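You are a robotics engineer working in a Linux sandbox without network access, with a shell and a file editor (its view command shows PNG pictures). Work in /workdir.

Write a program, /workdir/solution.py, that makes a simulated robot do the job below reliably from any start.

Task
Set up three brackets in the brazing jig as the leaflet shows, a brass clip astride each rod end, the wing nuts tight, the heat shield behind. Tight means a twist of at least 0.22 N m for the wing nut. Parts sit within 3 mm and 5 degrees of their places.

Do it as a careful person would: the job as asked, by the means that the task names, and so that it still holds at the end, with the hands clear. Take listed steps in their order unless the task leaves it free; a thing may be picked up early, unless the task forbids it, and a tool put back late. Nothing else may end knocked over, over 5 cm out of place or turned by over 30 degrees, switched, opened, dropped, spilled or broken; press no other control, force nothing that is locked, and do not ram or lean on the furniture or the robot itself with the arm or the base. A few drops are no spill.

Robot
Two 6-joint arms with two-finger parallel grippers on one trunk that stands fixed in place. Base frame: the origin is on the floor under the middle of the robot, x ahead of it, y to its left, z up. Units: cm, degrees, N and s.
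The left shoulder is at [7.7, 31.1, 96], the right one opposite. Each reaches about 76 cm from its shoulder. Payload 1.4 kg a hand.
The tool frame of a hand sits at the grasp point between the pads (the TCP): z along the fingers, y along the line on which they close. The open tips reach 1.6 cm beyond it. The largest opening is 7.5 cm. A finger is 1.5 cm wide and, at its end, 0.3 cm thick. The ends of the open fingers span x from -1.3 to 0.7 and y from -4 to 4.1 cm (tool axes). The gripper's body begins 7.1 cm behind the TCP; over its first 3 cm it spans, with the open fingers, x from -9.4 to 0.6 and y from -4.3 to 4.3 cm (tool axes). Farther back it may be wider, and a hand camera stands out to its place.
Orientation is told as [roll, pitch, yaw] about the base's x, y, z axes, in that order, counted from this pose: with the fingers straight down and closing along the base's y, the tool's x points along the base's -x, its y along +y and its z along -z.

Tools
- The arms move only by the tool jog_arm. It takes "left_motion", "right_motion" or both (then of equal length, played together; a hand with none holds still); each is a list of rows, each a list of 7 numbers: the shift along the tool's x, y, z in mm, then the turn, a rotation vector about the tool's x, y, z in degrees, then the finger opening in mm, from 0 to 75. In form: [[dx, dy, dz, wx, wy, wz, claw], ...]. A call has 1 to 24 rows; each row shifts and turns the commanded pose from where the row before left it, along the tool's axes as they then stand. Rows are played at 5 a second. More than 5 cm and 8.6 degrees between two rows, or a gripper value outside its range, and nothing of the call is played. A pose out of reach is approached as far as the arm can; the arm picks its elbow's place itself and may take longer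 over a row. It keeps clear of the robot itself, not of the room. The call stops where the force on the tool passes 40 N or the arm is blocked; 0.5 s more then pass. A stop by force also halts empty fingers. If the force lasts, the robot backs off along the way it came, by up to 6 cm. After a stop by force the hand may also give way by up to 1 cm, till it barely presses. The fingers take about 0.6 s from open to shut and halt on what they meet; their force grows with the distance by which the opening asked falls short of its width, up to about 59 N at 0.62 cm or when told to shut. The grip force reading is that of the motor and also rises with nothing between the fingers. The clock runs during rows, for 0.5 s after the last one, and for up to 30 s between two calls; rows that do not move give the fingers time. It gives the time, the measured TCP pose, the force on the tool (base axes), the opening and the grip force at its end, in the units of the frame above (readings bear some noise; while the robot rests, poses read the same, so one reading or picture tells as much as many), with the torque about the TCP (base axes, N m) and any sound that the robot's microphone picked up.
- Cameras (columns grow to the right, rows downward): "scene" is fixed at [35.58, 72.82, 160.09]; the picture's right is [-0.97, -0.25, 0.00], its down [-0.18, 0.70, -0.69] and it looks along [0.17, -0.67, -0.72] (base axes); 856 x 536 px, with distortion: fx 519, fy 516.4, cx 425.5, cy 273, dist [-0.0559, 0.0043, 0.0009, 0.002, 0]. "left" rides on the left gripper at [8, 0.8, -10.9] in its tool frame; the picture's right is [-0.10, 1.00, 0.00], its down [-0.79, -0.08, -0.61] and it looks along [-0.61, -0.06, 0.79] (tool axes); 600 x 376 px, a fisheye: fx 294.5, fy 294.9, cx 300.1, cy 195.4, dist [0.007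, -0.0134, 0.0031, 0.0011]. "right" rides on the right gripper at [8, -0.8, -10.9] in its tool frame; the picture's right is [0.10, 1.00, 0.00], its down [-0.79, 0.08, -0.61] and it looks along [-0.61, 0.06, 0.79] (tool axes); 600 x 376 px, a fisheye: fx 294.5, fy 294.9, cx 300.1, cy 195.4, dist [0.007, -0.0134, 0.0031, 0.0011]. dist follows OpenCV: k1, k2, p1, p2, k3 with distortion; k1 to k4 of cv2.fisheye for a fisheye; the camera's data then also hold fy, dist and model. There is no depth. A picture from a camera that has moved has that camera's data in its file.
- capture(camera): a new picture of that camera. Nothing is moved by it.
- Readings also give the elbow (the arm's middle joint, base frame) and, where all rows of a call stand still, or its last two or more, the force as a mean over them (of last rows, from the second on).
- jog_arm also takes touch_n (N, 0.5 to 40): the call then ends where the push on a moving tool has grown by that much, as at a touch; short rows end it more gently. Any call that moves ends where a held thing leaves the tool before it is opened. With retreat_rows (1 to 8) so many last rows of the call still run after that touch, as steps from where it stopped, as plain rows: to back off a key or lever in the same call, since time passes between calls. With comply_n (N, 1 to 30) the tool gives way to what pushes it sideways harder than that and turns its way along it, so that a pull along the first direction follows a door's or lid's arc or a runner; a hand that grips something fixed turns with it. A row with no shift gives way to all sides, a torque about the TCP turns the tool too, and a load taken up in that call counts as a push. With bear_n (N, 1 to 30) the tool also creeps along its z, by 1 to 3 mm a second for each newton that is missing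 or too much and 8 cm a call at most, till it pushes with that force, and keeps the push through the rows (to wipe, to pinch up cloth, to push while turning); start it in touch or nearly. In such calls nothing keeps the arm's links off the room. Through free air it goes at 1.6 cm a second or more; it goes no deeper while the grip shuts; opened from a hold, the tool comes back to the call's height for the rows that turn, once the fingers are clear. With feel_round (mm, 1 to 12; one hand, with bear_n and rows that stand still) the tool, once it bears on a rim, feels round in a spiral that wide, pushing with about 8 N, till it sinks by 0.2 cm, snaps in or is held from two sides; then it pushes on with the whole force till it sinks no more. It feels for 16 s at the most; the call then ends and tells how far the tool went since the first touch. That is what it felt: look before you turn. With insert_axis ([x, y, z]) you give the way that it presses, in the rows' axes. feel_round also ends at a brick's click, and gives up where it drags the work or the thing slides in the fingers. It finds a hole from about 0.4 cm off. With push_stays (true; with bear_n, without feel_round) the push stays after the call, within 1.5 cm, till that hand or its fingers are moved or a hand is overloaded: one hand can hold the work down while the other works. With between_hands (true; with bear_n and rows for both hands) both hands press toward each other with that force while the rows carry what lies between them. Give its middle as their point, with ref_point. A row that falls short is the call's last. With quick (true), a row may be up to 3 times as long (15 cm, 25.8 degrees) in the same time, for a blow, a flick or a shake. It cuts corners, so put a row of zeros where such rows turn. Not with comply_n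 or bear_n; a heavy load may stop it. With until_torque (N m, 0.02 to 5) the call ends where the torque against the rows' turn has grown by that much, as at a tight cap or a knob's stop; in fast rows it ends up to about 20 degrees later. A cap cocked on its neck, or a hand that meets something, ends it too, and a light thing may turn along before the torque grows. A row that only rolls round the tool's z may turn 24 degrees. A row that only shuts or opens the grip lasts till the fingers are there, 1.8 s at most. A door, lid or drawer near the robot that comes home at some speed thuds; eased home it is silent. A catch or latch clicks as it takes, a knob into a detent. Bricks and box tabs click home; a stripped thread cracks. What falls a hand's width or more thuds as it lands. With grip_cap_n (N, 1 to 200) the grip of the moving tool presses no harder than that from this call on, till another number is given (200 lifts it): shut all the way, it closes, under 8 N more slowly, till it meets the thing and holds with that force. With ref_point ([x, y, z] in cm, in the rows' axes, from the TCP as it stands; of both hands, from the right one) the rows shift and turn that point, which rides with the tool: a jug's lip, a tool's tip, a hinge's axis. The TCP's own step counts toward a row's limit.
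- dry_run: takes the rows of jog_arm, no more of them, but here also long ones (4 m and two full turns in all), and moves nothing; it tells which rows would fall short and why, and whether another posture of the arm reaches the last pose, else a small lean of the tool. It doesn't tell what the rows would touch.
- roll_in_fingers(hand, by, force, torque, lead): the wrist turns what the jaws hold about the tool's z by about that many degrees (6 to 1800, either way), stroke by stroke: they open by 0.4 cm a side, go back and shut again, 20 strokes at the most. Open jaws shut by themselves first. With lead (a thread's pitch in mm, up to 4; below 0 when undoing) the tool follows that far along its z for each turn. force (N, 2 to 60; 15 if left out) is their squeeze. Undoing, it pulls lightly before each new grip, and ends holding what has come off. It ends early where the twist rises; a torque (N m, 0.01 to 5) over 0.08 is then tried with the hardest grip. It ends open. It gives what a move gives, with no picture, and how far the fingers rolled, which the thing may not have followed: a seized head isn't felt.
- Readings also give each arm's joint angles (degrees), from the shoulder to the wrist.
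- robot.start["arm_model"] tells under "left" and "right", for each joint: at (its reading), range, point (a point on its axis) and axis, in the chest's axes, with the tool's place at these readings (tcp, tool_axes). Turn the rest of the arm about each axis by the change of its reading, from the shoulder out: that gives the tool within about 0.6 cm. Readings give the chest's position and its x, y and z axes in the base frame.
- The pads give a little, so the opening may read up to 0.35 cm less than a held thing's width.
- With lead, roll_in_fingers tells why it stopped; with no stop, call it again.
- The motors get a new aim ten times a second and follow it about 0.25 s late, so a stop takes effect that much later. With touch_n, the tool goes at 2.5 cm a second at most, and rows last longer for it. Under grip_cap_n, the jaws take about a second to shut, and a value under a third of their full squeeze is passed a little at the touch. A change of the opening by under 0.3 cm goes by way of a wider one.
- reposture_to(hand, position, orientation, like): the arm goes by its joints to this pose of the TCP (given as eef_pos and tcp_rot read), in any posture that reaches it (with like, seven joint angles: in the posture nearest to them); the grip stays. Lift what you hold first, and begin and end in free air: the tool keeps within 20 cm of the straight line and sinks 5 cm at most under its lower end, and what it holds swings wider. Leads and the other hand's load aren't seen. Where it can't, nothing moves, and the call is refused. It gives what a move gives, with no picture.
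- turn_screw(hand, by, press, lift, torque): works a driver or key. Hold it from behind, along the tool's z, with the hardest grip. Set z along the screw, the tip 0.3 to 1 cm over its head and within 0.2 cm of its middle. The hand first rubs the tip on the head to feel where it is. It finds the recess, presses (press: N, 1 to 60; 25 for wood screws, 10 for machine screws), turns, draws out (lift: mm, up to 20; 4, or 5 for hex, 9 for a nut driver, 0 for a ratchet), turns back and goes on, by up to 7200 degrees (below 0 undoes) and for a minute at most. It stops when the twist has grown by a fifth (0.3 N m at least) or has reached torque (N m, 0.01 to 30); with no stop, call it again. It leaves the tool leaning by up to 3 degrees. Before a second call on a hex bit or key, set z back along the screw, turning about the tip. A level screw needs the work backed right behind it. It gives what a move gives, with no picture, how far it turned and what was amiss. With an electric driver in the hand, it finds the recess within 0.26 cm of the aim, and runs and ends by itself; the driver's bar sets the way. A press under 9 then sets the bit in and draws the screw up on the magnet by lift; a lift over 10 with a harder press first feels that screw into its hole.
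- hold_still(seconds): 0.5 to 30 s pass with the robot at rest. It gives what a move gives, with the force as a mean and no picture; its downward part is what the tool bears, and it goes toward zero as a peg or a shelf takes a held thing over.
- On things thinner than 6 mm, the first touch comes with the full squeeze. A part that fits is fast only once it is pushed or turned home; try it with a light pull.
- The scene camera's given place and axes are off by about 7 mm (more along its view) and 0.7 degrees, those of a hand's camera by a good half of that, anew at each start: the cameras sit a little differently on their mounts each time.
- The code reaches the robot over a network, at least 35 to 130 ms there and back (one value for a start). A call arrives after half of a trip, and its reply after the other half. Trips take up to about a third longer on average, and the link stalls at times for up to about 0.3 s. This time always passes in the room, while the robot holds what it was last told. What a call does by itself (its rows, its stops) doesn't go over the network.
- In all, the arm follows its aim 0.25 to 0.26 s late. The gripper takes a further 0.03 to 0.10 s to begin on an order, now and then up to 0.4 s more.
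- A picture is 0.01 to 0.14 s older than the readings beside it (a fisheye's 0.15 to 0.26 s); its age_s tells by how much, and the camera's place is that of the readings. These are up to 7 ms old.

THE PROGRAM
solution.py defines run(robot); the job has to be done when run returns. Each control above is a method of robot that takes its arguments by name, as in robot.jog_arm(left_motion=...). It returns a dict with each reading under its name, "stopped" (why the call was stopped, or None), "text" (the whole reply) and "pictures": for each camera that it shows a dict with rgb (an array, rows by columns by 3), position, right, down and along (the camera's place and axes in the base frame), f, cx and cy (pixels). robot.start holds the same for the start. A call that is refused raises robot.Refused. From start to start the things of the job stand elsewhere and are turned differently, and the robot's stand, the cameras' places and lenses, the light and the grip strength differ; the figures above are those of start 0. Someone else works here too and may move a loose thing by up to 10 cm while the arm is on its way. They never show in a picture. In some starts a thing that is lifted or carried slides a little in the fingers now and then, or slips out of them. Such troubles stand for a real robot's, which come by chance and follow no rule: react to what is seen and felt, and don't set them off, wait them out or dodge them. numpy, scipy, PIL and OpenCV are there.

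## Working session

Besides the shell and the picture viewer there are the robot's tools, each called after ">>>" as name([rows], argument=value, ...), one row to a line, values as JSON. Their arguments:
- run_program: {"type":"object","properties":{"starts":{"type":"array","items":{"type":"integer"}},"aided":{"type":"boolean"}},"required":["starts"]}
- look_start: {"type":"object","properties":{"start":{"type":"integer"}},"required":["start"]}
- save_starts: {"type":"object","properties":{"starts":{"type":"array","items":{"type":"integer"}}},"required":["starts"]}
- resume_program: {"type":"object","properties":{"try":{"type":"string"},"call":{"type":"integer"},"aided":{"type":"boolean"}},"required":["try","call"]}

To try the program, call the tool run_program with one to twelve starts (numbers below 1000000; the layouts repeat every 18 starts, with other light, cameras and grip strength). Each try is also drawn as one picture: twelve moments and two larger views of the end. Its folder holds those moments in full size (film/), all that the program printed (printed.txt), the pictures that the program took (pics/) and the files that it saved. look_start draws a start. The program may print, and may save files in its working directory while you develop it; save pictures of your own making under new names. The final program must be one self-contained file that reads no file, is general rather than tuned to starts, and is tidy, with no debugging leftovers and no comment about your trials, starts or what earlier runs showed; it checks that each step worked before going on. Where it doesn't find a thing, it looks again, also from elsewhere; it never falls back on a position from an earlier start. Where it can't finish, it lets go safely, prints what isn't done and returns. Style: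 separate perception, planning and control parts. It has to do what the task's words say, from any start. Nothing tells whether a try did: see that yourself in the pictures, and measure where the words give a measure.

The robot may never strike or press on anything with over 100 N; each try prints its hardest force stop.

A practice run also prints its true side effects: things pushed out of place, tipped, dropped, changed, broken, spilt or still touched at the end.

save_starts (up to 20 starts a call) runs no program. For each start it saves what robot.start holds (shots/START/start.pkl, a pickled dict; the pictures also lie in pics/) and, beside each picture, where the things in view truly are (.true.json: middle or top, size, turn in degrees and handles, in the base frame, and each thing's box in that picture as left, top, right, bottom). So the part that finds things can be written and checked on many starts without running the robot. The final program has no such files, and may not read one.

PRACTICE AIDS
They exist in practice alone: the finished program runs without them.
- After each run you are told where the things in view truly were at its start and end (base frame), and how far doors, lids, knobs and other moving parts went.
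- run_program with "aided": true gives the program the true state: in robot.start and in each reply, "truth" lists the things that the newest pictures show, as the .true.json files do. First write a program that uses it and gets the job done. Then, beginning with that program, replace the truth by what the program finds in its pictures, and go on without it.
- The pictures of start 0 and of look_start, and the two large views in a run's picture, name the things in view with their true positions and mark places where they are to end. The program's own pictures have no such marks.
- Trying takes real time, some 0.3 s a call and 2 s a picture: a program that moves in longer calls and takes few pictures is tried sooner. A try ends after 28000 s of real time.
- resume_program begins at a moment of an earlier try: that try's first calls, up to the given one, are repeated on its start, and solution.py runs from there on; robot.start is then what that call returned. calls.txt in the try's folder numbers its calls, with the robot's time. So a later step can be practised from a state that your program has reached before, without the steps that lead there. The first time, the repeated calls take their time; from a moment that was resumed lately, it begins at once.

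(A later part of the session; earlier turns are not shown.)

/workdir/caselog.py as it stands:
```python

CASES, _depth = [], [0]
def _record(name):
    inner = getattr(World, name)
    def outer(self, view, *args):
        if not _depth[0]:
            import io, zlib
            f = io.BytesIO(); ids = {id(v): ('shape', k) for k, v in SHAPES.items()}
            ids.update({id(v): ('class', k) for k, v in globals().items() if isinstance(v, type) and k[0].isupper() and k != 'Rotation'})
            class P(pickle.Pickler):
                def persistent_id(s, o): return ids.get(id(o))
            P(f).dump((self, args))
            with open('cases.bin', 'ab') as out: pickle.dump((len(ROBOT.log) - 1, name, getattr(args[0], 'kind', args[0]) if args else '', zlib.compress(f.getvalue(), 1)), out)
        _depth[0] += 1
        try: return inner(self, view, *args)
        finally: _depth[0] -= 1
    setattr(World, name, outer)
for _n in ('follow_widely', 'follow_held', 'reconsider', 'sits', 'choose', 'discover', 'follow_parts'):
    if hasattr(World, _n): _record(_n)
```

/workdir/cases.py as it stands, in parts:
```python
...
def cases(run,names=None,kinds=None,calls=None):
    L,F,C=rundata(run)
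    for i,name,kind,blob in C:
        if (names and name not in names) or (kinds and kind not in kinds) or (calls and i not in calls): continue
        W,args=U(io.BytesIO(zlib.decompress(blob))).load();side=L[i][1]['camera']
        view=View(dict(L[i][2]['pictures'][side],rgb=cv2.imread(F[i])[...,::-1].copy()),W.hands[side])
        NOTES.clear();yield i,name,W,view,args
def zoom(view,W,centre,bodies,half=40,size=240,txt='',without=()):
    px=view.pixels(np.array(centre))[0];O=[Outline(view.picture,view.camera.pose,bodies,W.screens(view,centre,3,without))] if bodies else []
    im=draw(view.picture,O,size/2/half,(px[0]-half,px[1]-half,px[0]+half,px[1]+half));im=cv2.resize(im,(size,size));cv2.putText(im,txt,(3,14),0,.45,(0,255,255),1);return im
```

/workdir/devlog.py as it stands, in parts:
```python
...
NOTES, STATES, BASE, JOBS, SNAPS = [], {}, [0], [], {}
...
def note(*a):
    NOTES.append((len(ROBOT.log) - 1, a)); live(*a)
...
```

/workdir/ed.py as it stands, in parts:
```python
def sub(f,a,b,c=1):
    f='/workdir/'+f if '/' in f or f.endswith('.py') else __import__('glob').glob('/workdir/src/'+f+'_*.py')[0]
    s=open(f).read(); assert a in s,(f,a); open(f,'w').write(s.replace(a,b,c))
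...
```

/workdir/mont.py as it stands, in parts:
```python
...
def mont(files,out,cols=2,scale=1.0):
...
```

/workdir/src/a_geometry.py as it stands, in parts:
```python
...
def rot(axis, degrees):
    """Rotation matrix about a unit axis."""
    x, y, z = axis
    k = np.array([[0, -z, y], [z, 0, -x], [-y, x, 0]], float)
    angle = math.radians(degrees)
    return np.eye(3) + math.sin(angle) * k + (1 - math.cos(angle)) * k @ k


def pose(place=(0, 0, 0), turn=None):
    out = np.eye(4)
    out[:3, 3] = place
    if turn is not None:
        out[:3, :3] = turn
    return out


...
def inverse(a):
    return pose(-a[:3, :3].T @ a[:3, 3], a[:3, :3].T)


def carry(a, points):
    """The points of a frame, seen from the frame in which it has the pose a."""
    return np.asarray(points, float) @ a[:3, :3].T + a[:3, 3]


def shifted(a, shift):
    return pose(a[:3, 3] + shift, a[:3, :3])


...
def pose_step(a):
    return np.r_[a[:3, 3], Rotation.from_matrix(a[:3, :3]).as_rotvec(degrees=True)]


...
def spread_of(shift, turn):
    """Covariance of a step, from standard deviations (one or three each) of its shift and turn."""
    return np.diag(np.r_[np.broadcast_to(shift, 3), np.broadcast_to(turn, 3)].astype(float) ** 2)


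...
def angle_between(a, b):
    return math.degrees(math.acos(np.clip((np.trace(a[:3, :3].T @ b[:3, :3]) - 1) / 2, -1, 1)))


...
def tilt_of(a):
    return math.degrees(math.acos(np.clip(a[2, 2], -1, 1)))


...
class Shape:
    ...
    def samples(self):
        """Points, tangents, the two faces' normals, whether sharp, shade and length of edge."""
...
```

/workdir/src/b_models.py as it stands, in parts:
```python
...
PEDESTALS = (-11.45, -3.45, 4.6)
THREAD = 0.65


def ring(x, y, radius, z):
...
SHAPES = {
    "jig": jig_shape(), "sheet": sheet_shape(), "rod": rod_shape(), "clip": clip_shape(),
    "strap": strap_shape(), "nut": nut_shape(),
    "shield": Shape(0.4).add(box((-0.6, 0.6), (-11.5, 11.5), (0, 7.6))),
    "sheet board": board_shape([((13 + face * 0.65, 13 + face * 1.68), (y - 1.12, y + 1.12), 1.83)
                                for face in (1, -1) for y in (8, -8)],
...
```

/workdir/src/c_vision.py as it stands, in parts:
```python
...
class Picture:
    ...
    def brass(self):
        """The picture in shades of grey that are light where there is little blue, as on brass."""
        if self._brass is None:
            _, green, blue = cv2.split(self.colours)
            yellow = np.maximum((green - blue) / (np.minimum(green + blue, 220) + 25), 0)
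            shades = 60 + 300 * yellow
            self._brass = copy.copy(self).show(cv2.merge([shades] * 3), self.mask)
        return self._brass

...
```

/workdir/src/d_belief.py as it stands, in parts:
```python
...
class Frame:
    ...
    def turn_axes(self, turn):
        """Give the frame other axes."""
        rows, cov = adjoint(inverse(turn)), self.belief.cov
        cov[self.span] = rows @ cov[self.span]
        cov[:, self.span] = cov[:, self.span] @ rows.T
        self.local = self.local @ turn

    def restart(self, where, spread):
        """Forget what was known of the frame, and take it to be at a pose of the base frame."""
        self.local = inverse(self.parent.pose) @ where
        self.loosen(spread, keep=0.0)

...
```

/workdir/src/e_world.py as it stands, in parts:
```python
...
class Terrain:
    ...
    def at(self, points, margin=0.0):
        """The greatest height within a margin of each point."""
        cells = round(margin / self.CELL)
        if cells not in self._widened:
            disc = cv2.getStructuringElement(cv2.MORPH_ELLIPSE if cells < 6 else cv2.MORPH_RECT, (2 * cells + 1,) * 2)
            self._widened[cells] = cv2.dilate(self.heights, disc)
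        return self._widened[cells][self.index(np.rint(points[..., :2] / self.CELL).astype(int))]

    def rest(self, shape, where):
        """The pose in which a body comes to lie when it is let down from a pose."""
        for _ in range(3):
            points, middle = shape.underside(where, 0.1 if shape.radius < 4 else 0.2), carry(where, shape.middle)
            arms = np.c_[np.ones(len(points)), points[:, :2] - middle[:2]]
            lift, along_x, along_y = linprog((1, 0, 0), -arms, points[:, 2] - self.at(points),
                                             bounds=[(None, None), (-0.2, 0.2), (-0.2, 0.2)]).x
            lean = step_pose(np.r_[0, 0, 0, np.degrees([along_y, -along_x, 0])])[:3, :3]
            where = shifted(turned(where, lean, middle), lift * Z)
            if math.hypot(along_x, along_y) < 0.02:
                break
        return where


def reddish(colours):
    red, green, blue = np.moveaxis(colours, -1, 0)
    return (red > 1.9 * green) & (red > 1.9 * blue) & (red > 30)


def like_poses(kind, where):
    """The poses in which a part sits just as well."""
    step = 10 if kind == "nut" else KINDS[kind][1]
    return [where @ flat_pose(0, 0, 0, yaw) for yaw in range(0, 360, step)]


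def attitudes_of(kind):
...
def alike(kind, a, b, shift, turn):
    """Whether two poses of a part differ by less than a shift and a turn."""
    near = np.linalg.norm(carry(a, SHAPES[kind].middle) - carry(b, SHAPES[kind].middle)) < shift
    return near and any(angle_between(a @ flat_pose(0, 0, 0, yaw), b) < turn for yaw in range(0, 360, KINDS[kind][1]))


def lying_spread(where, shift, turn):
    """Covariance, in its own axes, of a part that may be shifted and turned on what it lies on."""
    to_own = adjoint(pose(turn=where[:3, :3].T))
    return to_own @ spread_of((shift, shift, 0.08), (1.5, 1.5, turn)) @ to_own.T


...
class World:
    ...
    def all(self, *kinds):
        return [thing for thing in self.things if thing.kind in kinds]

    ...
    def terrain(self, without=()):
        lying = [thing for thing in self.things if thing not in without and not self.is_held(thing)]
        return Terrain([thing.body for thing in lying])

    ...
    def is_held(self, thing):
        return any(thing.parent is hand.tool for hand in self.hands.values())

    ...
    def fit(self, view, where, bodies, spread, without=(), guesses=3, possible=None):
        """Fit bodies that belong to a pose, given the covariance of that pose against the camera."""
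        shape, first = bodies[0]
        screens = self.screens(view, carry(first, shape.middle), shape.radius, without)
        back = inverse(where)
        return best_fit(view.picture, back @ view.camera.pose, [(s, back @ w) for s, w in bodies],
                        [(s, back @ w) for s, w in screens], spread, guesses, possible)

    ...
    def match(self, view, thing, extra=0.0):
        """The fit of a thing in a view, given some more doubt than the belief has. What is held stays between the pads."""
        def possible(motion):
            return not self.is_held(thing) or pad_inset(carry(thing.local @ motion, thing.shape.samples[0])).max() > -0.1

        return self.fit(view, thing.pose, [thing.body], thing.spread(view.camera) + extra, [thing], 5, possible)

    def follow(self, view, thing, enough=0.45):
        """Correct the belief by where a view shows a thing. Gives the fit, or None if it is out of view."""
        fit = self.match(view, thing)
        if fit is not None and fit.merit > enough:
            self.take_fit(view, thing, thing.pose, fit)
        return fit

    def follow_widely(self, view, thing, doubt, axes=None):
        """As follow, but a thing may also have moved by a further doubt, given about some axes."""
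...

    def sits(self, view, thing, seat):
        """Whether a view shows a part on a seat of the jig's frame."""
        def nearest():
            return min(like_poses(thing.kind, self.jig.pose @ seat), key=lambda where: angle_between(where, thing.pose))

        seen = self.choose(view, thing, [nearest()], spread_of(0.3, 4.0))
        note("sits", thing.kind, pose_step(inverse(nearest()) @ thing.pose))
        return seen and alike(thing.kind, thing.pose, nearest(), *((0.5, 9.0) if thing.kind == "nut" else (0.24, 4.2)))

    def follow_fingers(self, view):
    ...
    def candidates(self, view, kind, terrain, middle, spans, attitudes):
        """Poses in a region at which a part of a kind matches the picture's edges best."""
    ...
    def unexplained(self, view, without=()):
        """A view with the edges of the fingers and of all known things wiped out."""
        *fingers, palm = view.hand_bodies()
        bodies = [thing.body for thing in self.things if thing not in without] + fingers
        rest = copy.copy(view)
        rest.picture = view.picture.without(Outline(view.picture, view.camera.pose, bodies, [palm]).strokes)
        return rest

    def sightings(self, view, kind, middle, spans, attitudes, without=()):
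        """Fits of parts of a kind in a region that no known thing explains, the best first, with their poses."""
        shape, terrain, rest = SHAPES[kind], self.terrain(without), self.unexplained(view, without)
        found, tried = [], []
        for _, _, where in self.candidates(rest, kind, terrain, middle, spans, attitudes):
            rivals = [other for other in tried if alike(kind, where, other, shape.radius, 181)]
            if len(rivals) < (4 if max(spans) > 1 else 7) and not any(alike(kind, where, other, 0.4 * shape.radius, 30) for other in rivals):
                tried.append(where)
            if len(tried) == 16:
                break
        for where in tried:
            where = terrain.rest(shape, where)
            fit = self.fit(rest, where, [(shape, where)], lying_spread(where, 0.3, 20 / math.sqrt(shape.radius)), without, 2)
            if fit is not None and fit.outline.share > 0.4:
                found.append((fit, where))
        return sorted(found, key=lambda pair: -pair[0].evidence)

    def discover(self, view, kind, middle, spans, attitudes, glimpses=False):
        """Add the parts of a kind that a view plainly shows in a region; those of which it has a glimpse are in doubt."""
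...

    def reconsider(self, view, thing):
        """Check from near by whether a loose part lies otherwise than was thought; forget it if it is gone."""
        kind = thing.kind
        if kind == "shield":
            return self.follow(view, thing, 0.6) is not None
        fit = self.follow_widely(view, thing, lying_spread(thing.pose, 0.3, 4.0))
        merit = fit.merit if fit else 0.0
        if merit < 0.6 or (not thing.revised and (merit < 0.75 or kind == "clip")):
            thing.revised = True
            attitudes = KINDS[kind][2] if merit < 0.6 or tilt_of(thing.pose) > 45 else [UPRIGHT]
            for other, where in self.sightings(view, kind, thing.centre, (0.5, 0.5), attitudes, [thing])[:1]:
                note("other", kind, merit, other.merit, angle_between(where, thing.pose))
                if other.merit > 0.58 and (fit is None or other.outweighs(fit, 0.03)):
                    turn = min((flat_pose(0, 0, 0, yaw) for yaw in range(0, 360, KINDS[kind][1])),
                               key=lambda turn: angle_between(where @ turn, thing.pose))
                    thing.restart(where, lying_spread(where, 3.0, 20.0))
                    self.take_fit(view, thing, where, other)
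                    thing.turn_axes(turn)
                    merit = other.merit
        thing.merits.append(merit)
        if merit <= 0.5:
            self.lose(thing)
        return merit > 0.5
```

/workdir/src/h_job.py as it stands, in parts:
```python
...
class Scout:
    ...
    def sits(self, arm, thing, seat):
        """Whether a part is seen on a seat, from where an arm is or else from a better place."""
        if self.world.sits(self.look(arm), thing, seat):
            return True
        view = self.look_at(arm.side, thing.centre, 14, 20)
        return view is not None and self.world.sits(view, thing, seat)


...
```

```bash
cd /workdir && cp -r src bak/src_2215 && cat ed.py && python3 - <<'E'
from ed import *
# glare
sub('c','''        """The picture in shades of grey that are light where there is little blue, as on brass."""
        if self._brass is None:
            _, green, blue = cv2.split(self.colours)
            yellow = np.maximum((green - blue) / (np.minimum(green + blue, 220) + 25), 0)
            shades = 60 + 300 * yellow
''','''        """The picture in shades of grey that are light on brass: where there is little blue, or a glare amid wood."""
        def yellow(colours):
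            _, green, blue = cv2.split(colours)
            return np.maximum((green - blue) / (np.minimum(green + blue, 220) + 25), 0)

        if self._brass is None:
            round_about = cv2.medianBlur(np.minimum(self.colours, 255).astype(np.uint8), 41).astype(np.float32)
            glare = np.maximum((self.colours - round_about) / (round_about + 25), 0)[..., 2]
            shades = 60 + 300 * (yellow(self.colours) + 0.8 * glare * np.clip(8 * yellow(round_about) - 0.6, 0, 1))
''')
# propped rests
sub('e','''                break
        return where

''','''                break
        return where

    def rests(self, shape, where):
        """The distinct poses in which a body comes to lie near a pose: beside an edge, it may be propped up on it."""
        feet, found = carry(where, shape.samples[0]), []
        uneven = self.at(feet, 0.5).max() > self.at(feet).min() + 0.3
        for shift in [0 * X] + [0.35 * way for way in (X, -X, Y, -Y)] * bool(uneven):
            rest = self.rest(shape, shifted(where, shift))
            if all(angle_between(rest, other) > 5 for other in found):
                found.append(rest)
        return found

''')
sub('e','''        for where in tried:
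            where = terrain.rest(shape, where)
''','''        likely = [thing.pose for thing in without] + tried[:4]
        poses = [rest for where in likely for rest in terrain.rests(shape, where)]
        for where in poses + [terrain.rest(shape, where) for where in tried[4:]]:
''')
sub('e','''        shape, terrain, rest = SHAPES[kind], self.terrain(without), self.unexplained(view, without)
''','''        shape, terrain, bare = SHAPES[kind], self.terrain(without), self.unexplained(view, without)
''')
sub('e','self.candidates(rest, kind','self.candidates(bare, kind')
sub('e','self.fit(rest, where,','self.fit(bare, where,')
sub('e','''        fit = self.follow_widely(view, thing, lying_spread(thing.pose, 0.3, 4.0))
        merit = fit.merit if fit else 0.0
        if merit < 0.6 or (not thing.revised and (merit < 0.75 or kind == "clip")):
''','''        fit = self.follow_widely(view, thing, lying_spread(thing.pose, 0.3, 4.0))
        merit = fit.merit if fit else 0.0
        if merit < 0.6 or (not thing.revised and (merit < 0.8 or kind == "clip")):
''')
sub('e','''        thing.merits.append(merit)
        if merit <= 0.5:
''','''        if kind == "strap" and merit > 0.5:
            self.check_side_up(view, thing)
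        thing.merits.append(merit)
        if merit <= 0.5:
''')
sub('e','''    def reconsider(self, view, thing):
''','''    def check_side_up(self, view, strap):
        """Only its feet tell which way up a strap is. Turn it over in the belief if they are seen on the other side."""
        spread = strap.spread(view.camera) + spread_of(0.08, 1.0)
        now, over = (self.fit(view, where, [(strap.shape, where)], spread, [strap], 0)
                     for where in (strap.pose, strap.pose @ STRAP_OVER))
        if now and over and over.merit > max(now.merit + 0.04, 0.65):
            note("over", now.merit, over.merit)
            strap.turn_axes(STRAP_OVER)
            if not self.is_held(strap):
                strap.restart(self.terrain([strap]).rest(strap.shape, strap.pose), lying_spread(strap.pose, 0.5, 4.0))
            self.follow(view, strap)

    def reconsider(self, view, thing):
''')
sub('b','''THREAD = 0.65
''','''THREAD = 0.65
STRAP_OVER = pose((0, 0, 1.77), rot(Y, 180))
''')
sub('e','''        return self.fit(view, thing.pose, [thing.body], thing.spread(view.camera) + extra, [thing], 5, possible)
''','''        seated = [part for part in self.all("sheet", "strap") if thing.kind == "jig" and part.seat is not None]
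        bodies = [part.body for part in (thing, *seated)]
        return self.fit(view, thing.pose, bodies, thing.spread(view.camera) + extra, [thing, *seated], 5, possible)
''')
sub('e','''        """The fit of a thing in a view, given some more doubt than the belief has. What is held stays between the pads."""
''','''        """The fit of a thing in a view, given some more doubt than the belief has.

        What is held stays between the pads, and the larger parts that sit on the jig count as part of it.
        """
''')
sub('e','''    def sits(self, view, thing, seat):
        """Whether a view shows a part on a seat of the jig's frame."""
''','''    def sits(self, view, thing, seat):
        """Whether a view shows a part on a seat of the jig's frame; one that is just being put there must sit better."""
''')
sub('e','''        note("sits", thing.kind, pose_step(inverse(nearest()) @ thing.pose))
        return seen and alike(thing.kind, thing.pose, nearest(), *((0.5, 9.0) if thing.kind == "nut" else (0.24, 4.2)))
''','''        if seen and thing.kind == "strap" and thing.seat is None:
            self.check_side_up(view, thing)
        note("sits", thing.kind, pose_step(inverse(nearest()) @ thing.pose))
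        limits = (0.5, 9.0) if thing.kind == "nut" else (0.21, 4.2) if thing.seat is None else (0.29, 4.8)
        return seen and alike(thing.kind, thing.pose, nearest(), *limits)
''')
E
cat > t61.py <<'E'
from cases import *
ims=[]
for run,calls in (('204',(582,591,597,758,767)),('200',(526,532)),('201',(572,575)),('208',(590,599,646))):
    for i,name,W,view,args in cases('039_start'+run,('reconsider',),None,calls):
        t=time.time();th=args[0];ok=W.reconsider(view,th);print(run,i,ok,th.centre,round(tilt_of(th.pose)),th.merits[-1],NOTES,round(time.time()-t,1))
        ims.append(zoom(view,W,th.centre,[th.body],70 if th.kind=='strap' else 30,300,'%s %d'%(run,i),[th]))
mont(ims,'v/a.png',4)
for run in '208','200','203','204':
  for i,name,W,view,args in cases('039_start'+run,('discover',),('clip',)):
    if i>600: break
    t=time.time();print(run,i,[(np.round(x.centre,1).tolist(),round(x.merit,2)) for x in W.discover(view,*args)],round(time.time()-t,1))
E
python3 t61.py
```

```text
def sub(f,a,b,c=1):
    f='/workdir/'+f if '/' in f or f.endswith('.py') else __import__('glob').glob('/workdir/src/'+f+'_*.py')[0]
    s=open(f).read(); assert a in s,(f,a); open(f,'w').write(s.replace(a,b,c))
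def cut(f,a,b,new):
    "replace from the start of a up to (not including) b; b=None: to the end"
    f='/workdir/'+f if '/' in f or f.endswith('.py') else __import__('glob').glob('/workdir/src/'+f+'_*.py')[0]
    s=open(f).read(); i=s.index(a); j=len(s) if b is None else s.index(b,i+1); open(f,'w').write(s[:i]+new+s[j:])
204 582 True [ 39.77 -17.02  75.12] 32 0.8399449522634373 [('other', 'strap', 0.38645616828632157, 0.8399449522634373, 28.871154740844148)] 1.2
204 591 True [ 39.66 -16.96  74.73] 11 0.7003339159110458 [('wider', 'strap', 0.5084922627067333, 0.7003339159110458, array([ 0.2 ,  0.02,  0.1 ,  0.94, -7.87,  0.31])), ('other', 'strap', 0.7003339159110458, 0.6140238420755582, 23.142494882193663)] 0.9
204 597 True [ 39.86 -16.98  75.12] 32 0.8035545112107404 [('other', 'strap', 0.40098052447405413, 0.8035545112107404, 20.568427382131695)] 1.2
204 758 True [ 40.05 -16.93  75.09] 31 0.8150068442011912 [('other', 'strap', 0.4491924441359503, 0.8150068442011912, 16.24921590117536)] 1.2
204 767 True [ 40.06 -16.91  75.09] 31 0.7923626762639252 [('other', 'strap', 0.4389815388383384, 0.7923626762639252, 17.261555562215324)] 1.1
200 526 True [ 26.53 -35.39  75.14] 34 0.7988625798961912 [('wider', 'strap', 0.4352335058073699, 0.5872377062841727, array([-0.27,  0.09,  0.28, -1.25, 11.93,  1.2 ])), ('other', 'strap', 0.5872377062841727, 0.7988625798961912, 19.354552992033057)] 0.9
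200 532 True [ 26.67 -35.8   75.02] 23 0.601119606565467 [('wider', 'strap', 0.3005076512759237, 0.601119606565467, array([-0.08,  0.42,  0.28,  2.02,  9.85, -0.42]))] 0.1
201 572 True [ 39.93 -53.66  74.68] 3 0.8198991477338607 [('other', 'strap', 0.717812597121272, 0.8198991477338607, 0.3800442718879582)] 0.8
201 575 True [ 40.02 -53.72  74.74] 180 0.7392859024761425 [('over', 0.7976786403453009, 0.9112738926513426)] 0.3
208 590 True [49.52 19.16 75.31] 1 0.7132346870142986 [('wider', 'clip', 0.6177650304783537, 0.7132346870142986, array([ 0.04,  0.13, -0.  , -0.88,  0.02,  1.32])), ('other', 'clip', 0.7132346870142986, 0.7056071256934616, 0.8628708818627561)] 0.5
208 599 True [49.54 19.13 75.28] 0 0.645408884599561 [('other', 'clip', 0.645408884599561, 0.6271357712173474, 1.4263602607258394)] 0.7
208 646 True [49.56 19.12 75.26] 0 0.708680889721908 [('other', 'clip', 0.708680889721908, 0.6938407680957436, 1.8666963538047079)] 0.7
208 33 [([66.1, 24.1, 75.3], 0.68)] 3.0
208 36 [] 3.1
208 39 [([51.0, 24.3, 75.3], 0.68), ([51.0, 19.5, 75.3], 0.61), ([58.4, 24.2, 75.3], 0.6)] 2.1
208 521 [([41.8, 18.9, 75.3], 0.75), ([41.3, 36.0, 76.2], 0.71), ([41.7, 23.7, 75.3], 0.74), ([49.2, 23.9, 75.3], 0.71), ([49.4, 19.1, 75.3], 0.65)] 3.1
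208 584 [([41.3, 36.0, 76.2], 0.72), ([49.3, 24.0, 75.3], 0.71), ([49.5, 19.1, 75.3], 0.67), ([41.2, 30.7, 76.1], 0.6)] 3.0
208 584 [([41.3, 36.0, 76.3], 0.65), ([41.0, 30.7, 76.3], 0.62), ([49.4, 19.1, 75.4], 0.64), ([53.1, 18.0, 75.4], 0.6), ([49.3, 24.0, 75.4], 0.62)] 11.4
208 587 [([49.5, 19.1, 75.3], 0.65)] 3.2
208 593 [([41.2, 30.9, 76.2], 0.58)] 3.1
208 593 [([56.5, 36.5, 76.2], 0.55)] 9.5
208 596 [([49.6, 19.1, 75.3], 0.74)] 2.1
200 33 [([47.0, 25.2, 75.3], 0.67), ([47.1, 20.3, 75.3], 0.63)] 2.0
200 36 [([39.5, 25.0, 75.3], 0.84), ([39.5, 20.2, 75.3], 0.8)] 2.3
200 39 [([31.9, 20.0, 75.3], 0.84), ([31.9, 24.9, 75.3], 0.82)] 2.1
203 33 [([63.9, 26.7, 75.3], 0.72), ([63.9, 21.9, 75.3], 0.63)] 2.0
203 36 [] 2.0
203 39 [([48.8, 26.5, 75.3], 0.63)] 2.1
204 33 [([59.3, 34.4, 75.3], 0.84), ([59.6, 29.6, 75.3], 0.86)] 2.0
204 36 [([51.8, 34.1, 75.3], 0.66), ([52.1, 29.4, 75.3], 0.63)] 2.2
204 39 [([44.4, 28.9, 75.3], 0.72), ([44.2, 33.9, 75.3], 0.67), ([51.9, 29.4, 75.3], 0.64)] 2.1
204 449 [([41.3, 45.6, 76.2], 0.64), ([50.3, 29.1, 75.3], 0.68)] 2.1
204 449 [([50.2, 29.2, 75.4], 0.61)] 9.3
204 452 [] 2.3
204 452 [([67.4, 34.2, 82.9], 0.6)] 8.7
204 455 [([41.5, 45.7, 76.2], 0.61)] 1.8
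204 455 [([41.3, 45.9, 76.3], 0.63)] 7.3
204 458 [([50.3, 29.1, 75.3], 0.86)] 2.0
```

View /workdir/v/a.png

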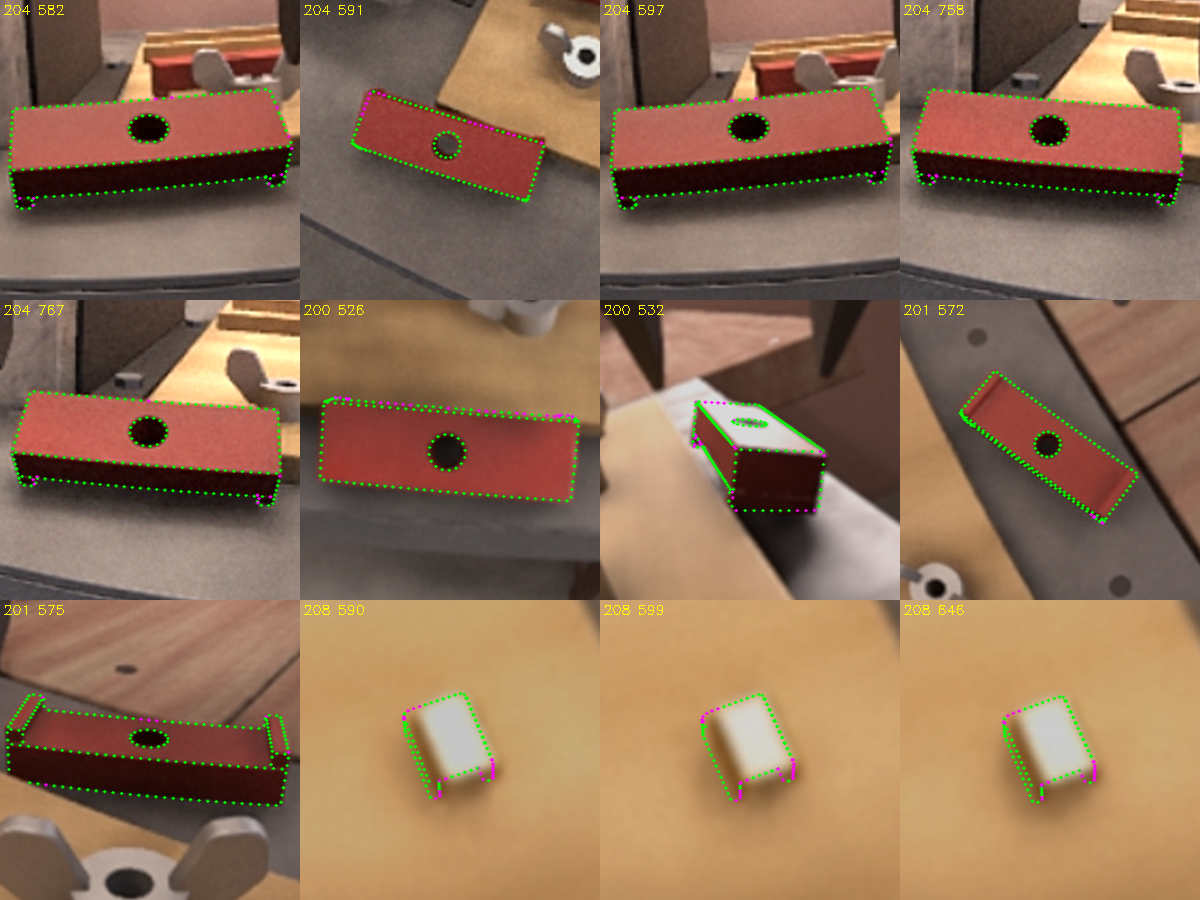

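```bash
cd /workdir && wc -l src/*.py && cat build.sh && ls
```

```text
   234 src/a_geometry.py
   203 src/b_models.py
   285 src/c_vision.py
   182 src/d_belief.py
   450 src/e_world.py
   459 src/f_planning.py
   252 src/g_control.py
   359 src/h_job.py
   292 src/i_job.py
  2716 total
#!/bin/bash
# build.sh x1.py : dev build;  build.sh : final build
cd /workdir
if [ -n "$1" ]; then cat src/[a-z]_*.py > solution.py; echo >> solution.py; echo "def run_job(robot): return _job(robot)
_job = globals().get('run')" >> solution.py; cat "$@" devlog.py caselog.py >> solution.py; else cat src/[a-z]_*.py > solution.py; fi
python3 -m py_compile solution.py && wc -l solution.py
__pycache__
bak
build.sh
cal.pkl
cams0.pkl
caselog.py
cases.py
ctl.pkl
dev.py
devlog.py
e.py
ed.py
fing.pkl
jig1.pkl
jig3.pkl
jigs.pkl
lib0.py
live
looks.py
mkstate.py
mont.py
notes.py
old
ov.py
pf.pkl
pf2.pkl
pics
pv.py
replay.py
rp.py
runs
s.py
shots
sim0.py
solution.py
src
st.py
start0
t22.py
t30.py
t31.py
t40.py
t41.py
t42.py
t43.py
t44.py
t45.py
t46.py
t47.py
t48.py
t49.py
t50.py
t51.py
t52.py
t53.py
t54.py
t55.py
t56.py
t57.py
t58.py
t59.py
t60.py
t61.py
v
x9.py
xa.py
xb.py
xc.py
```

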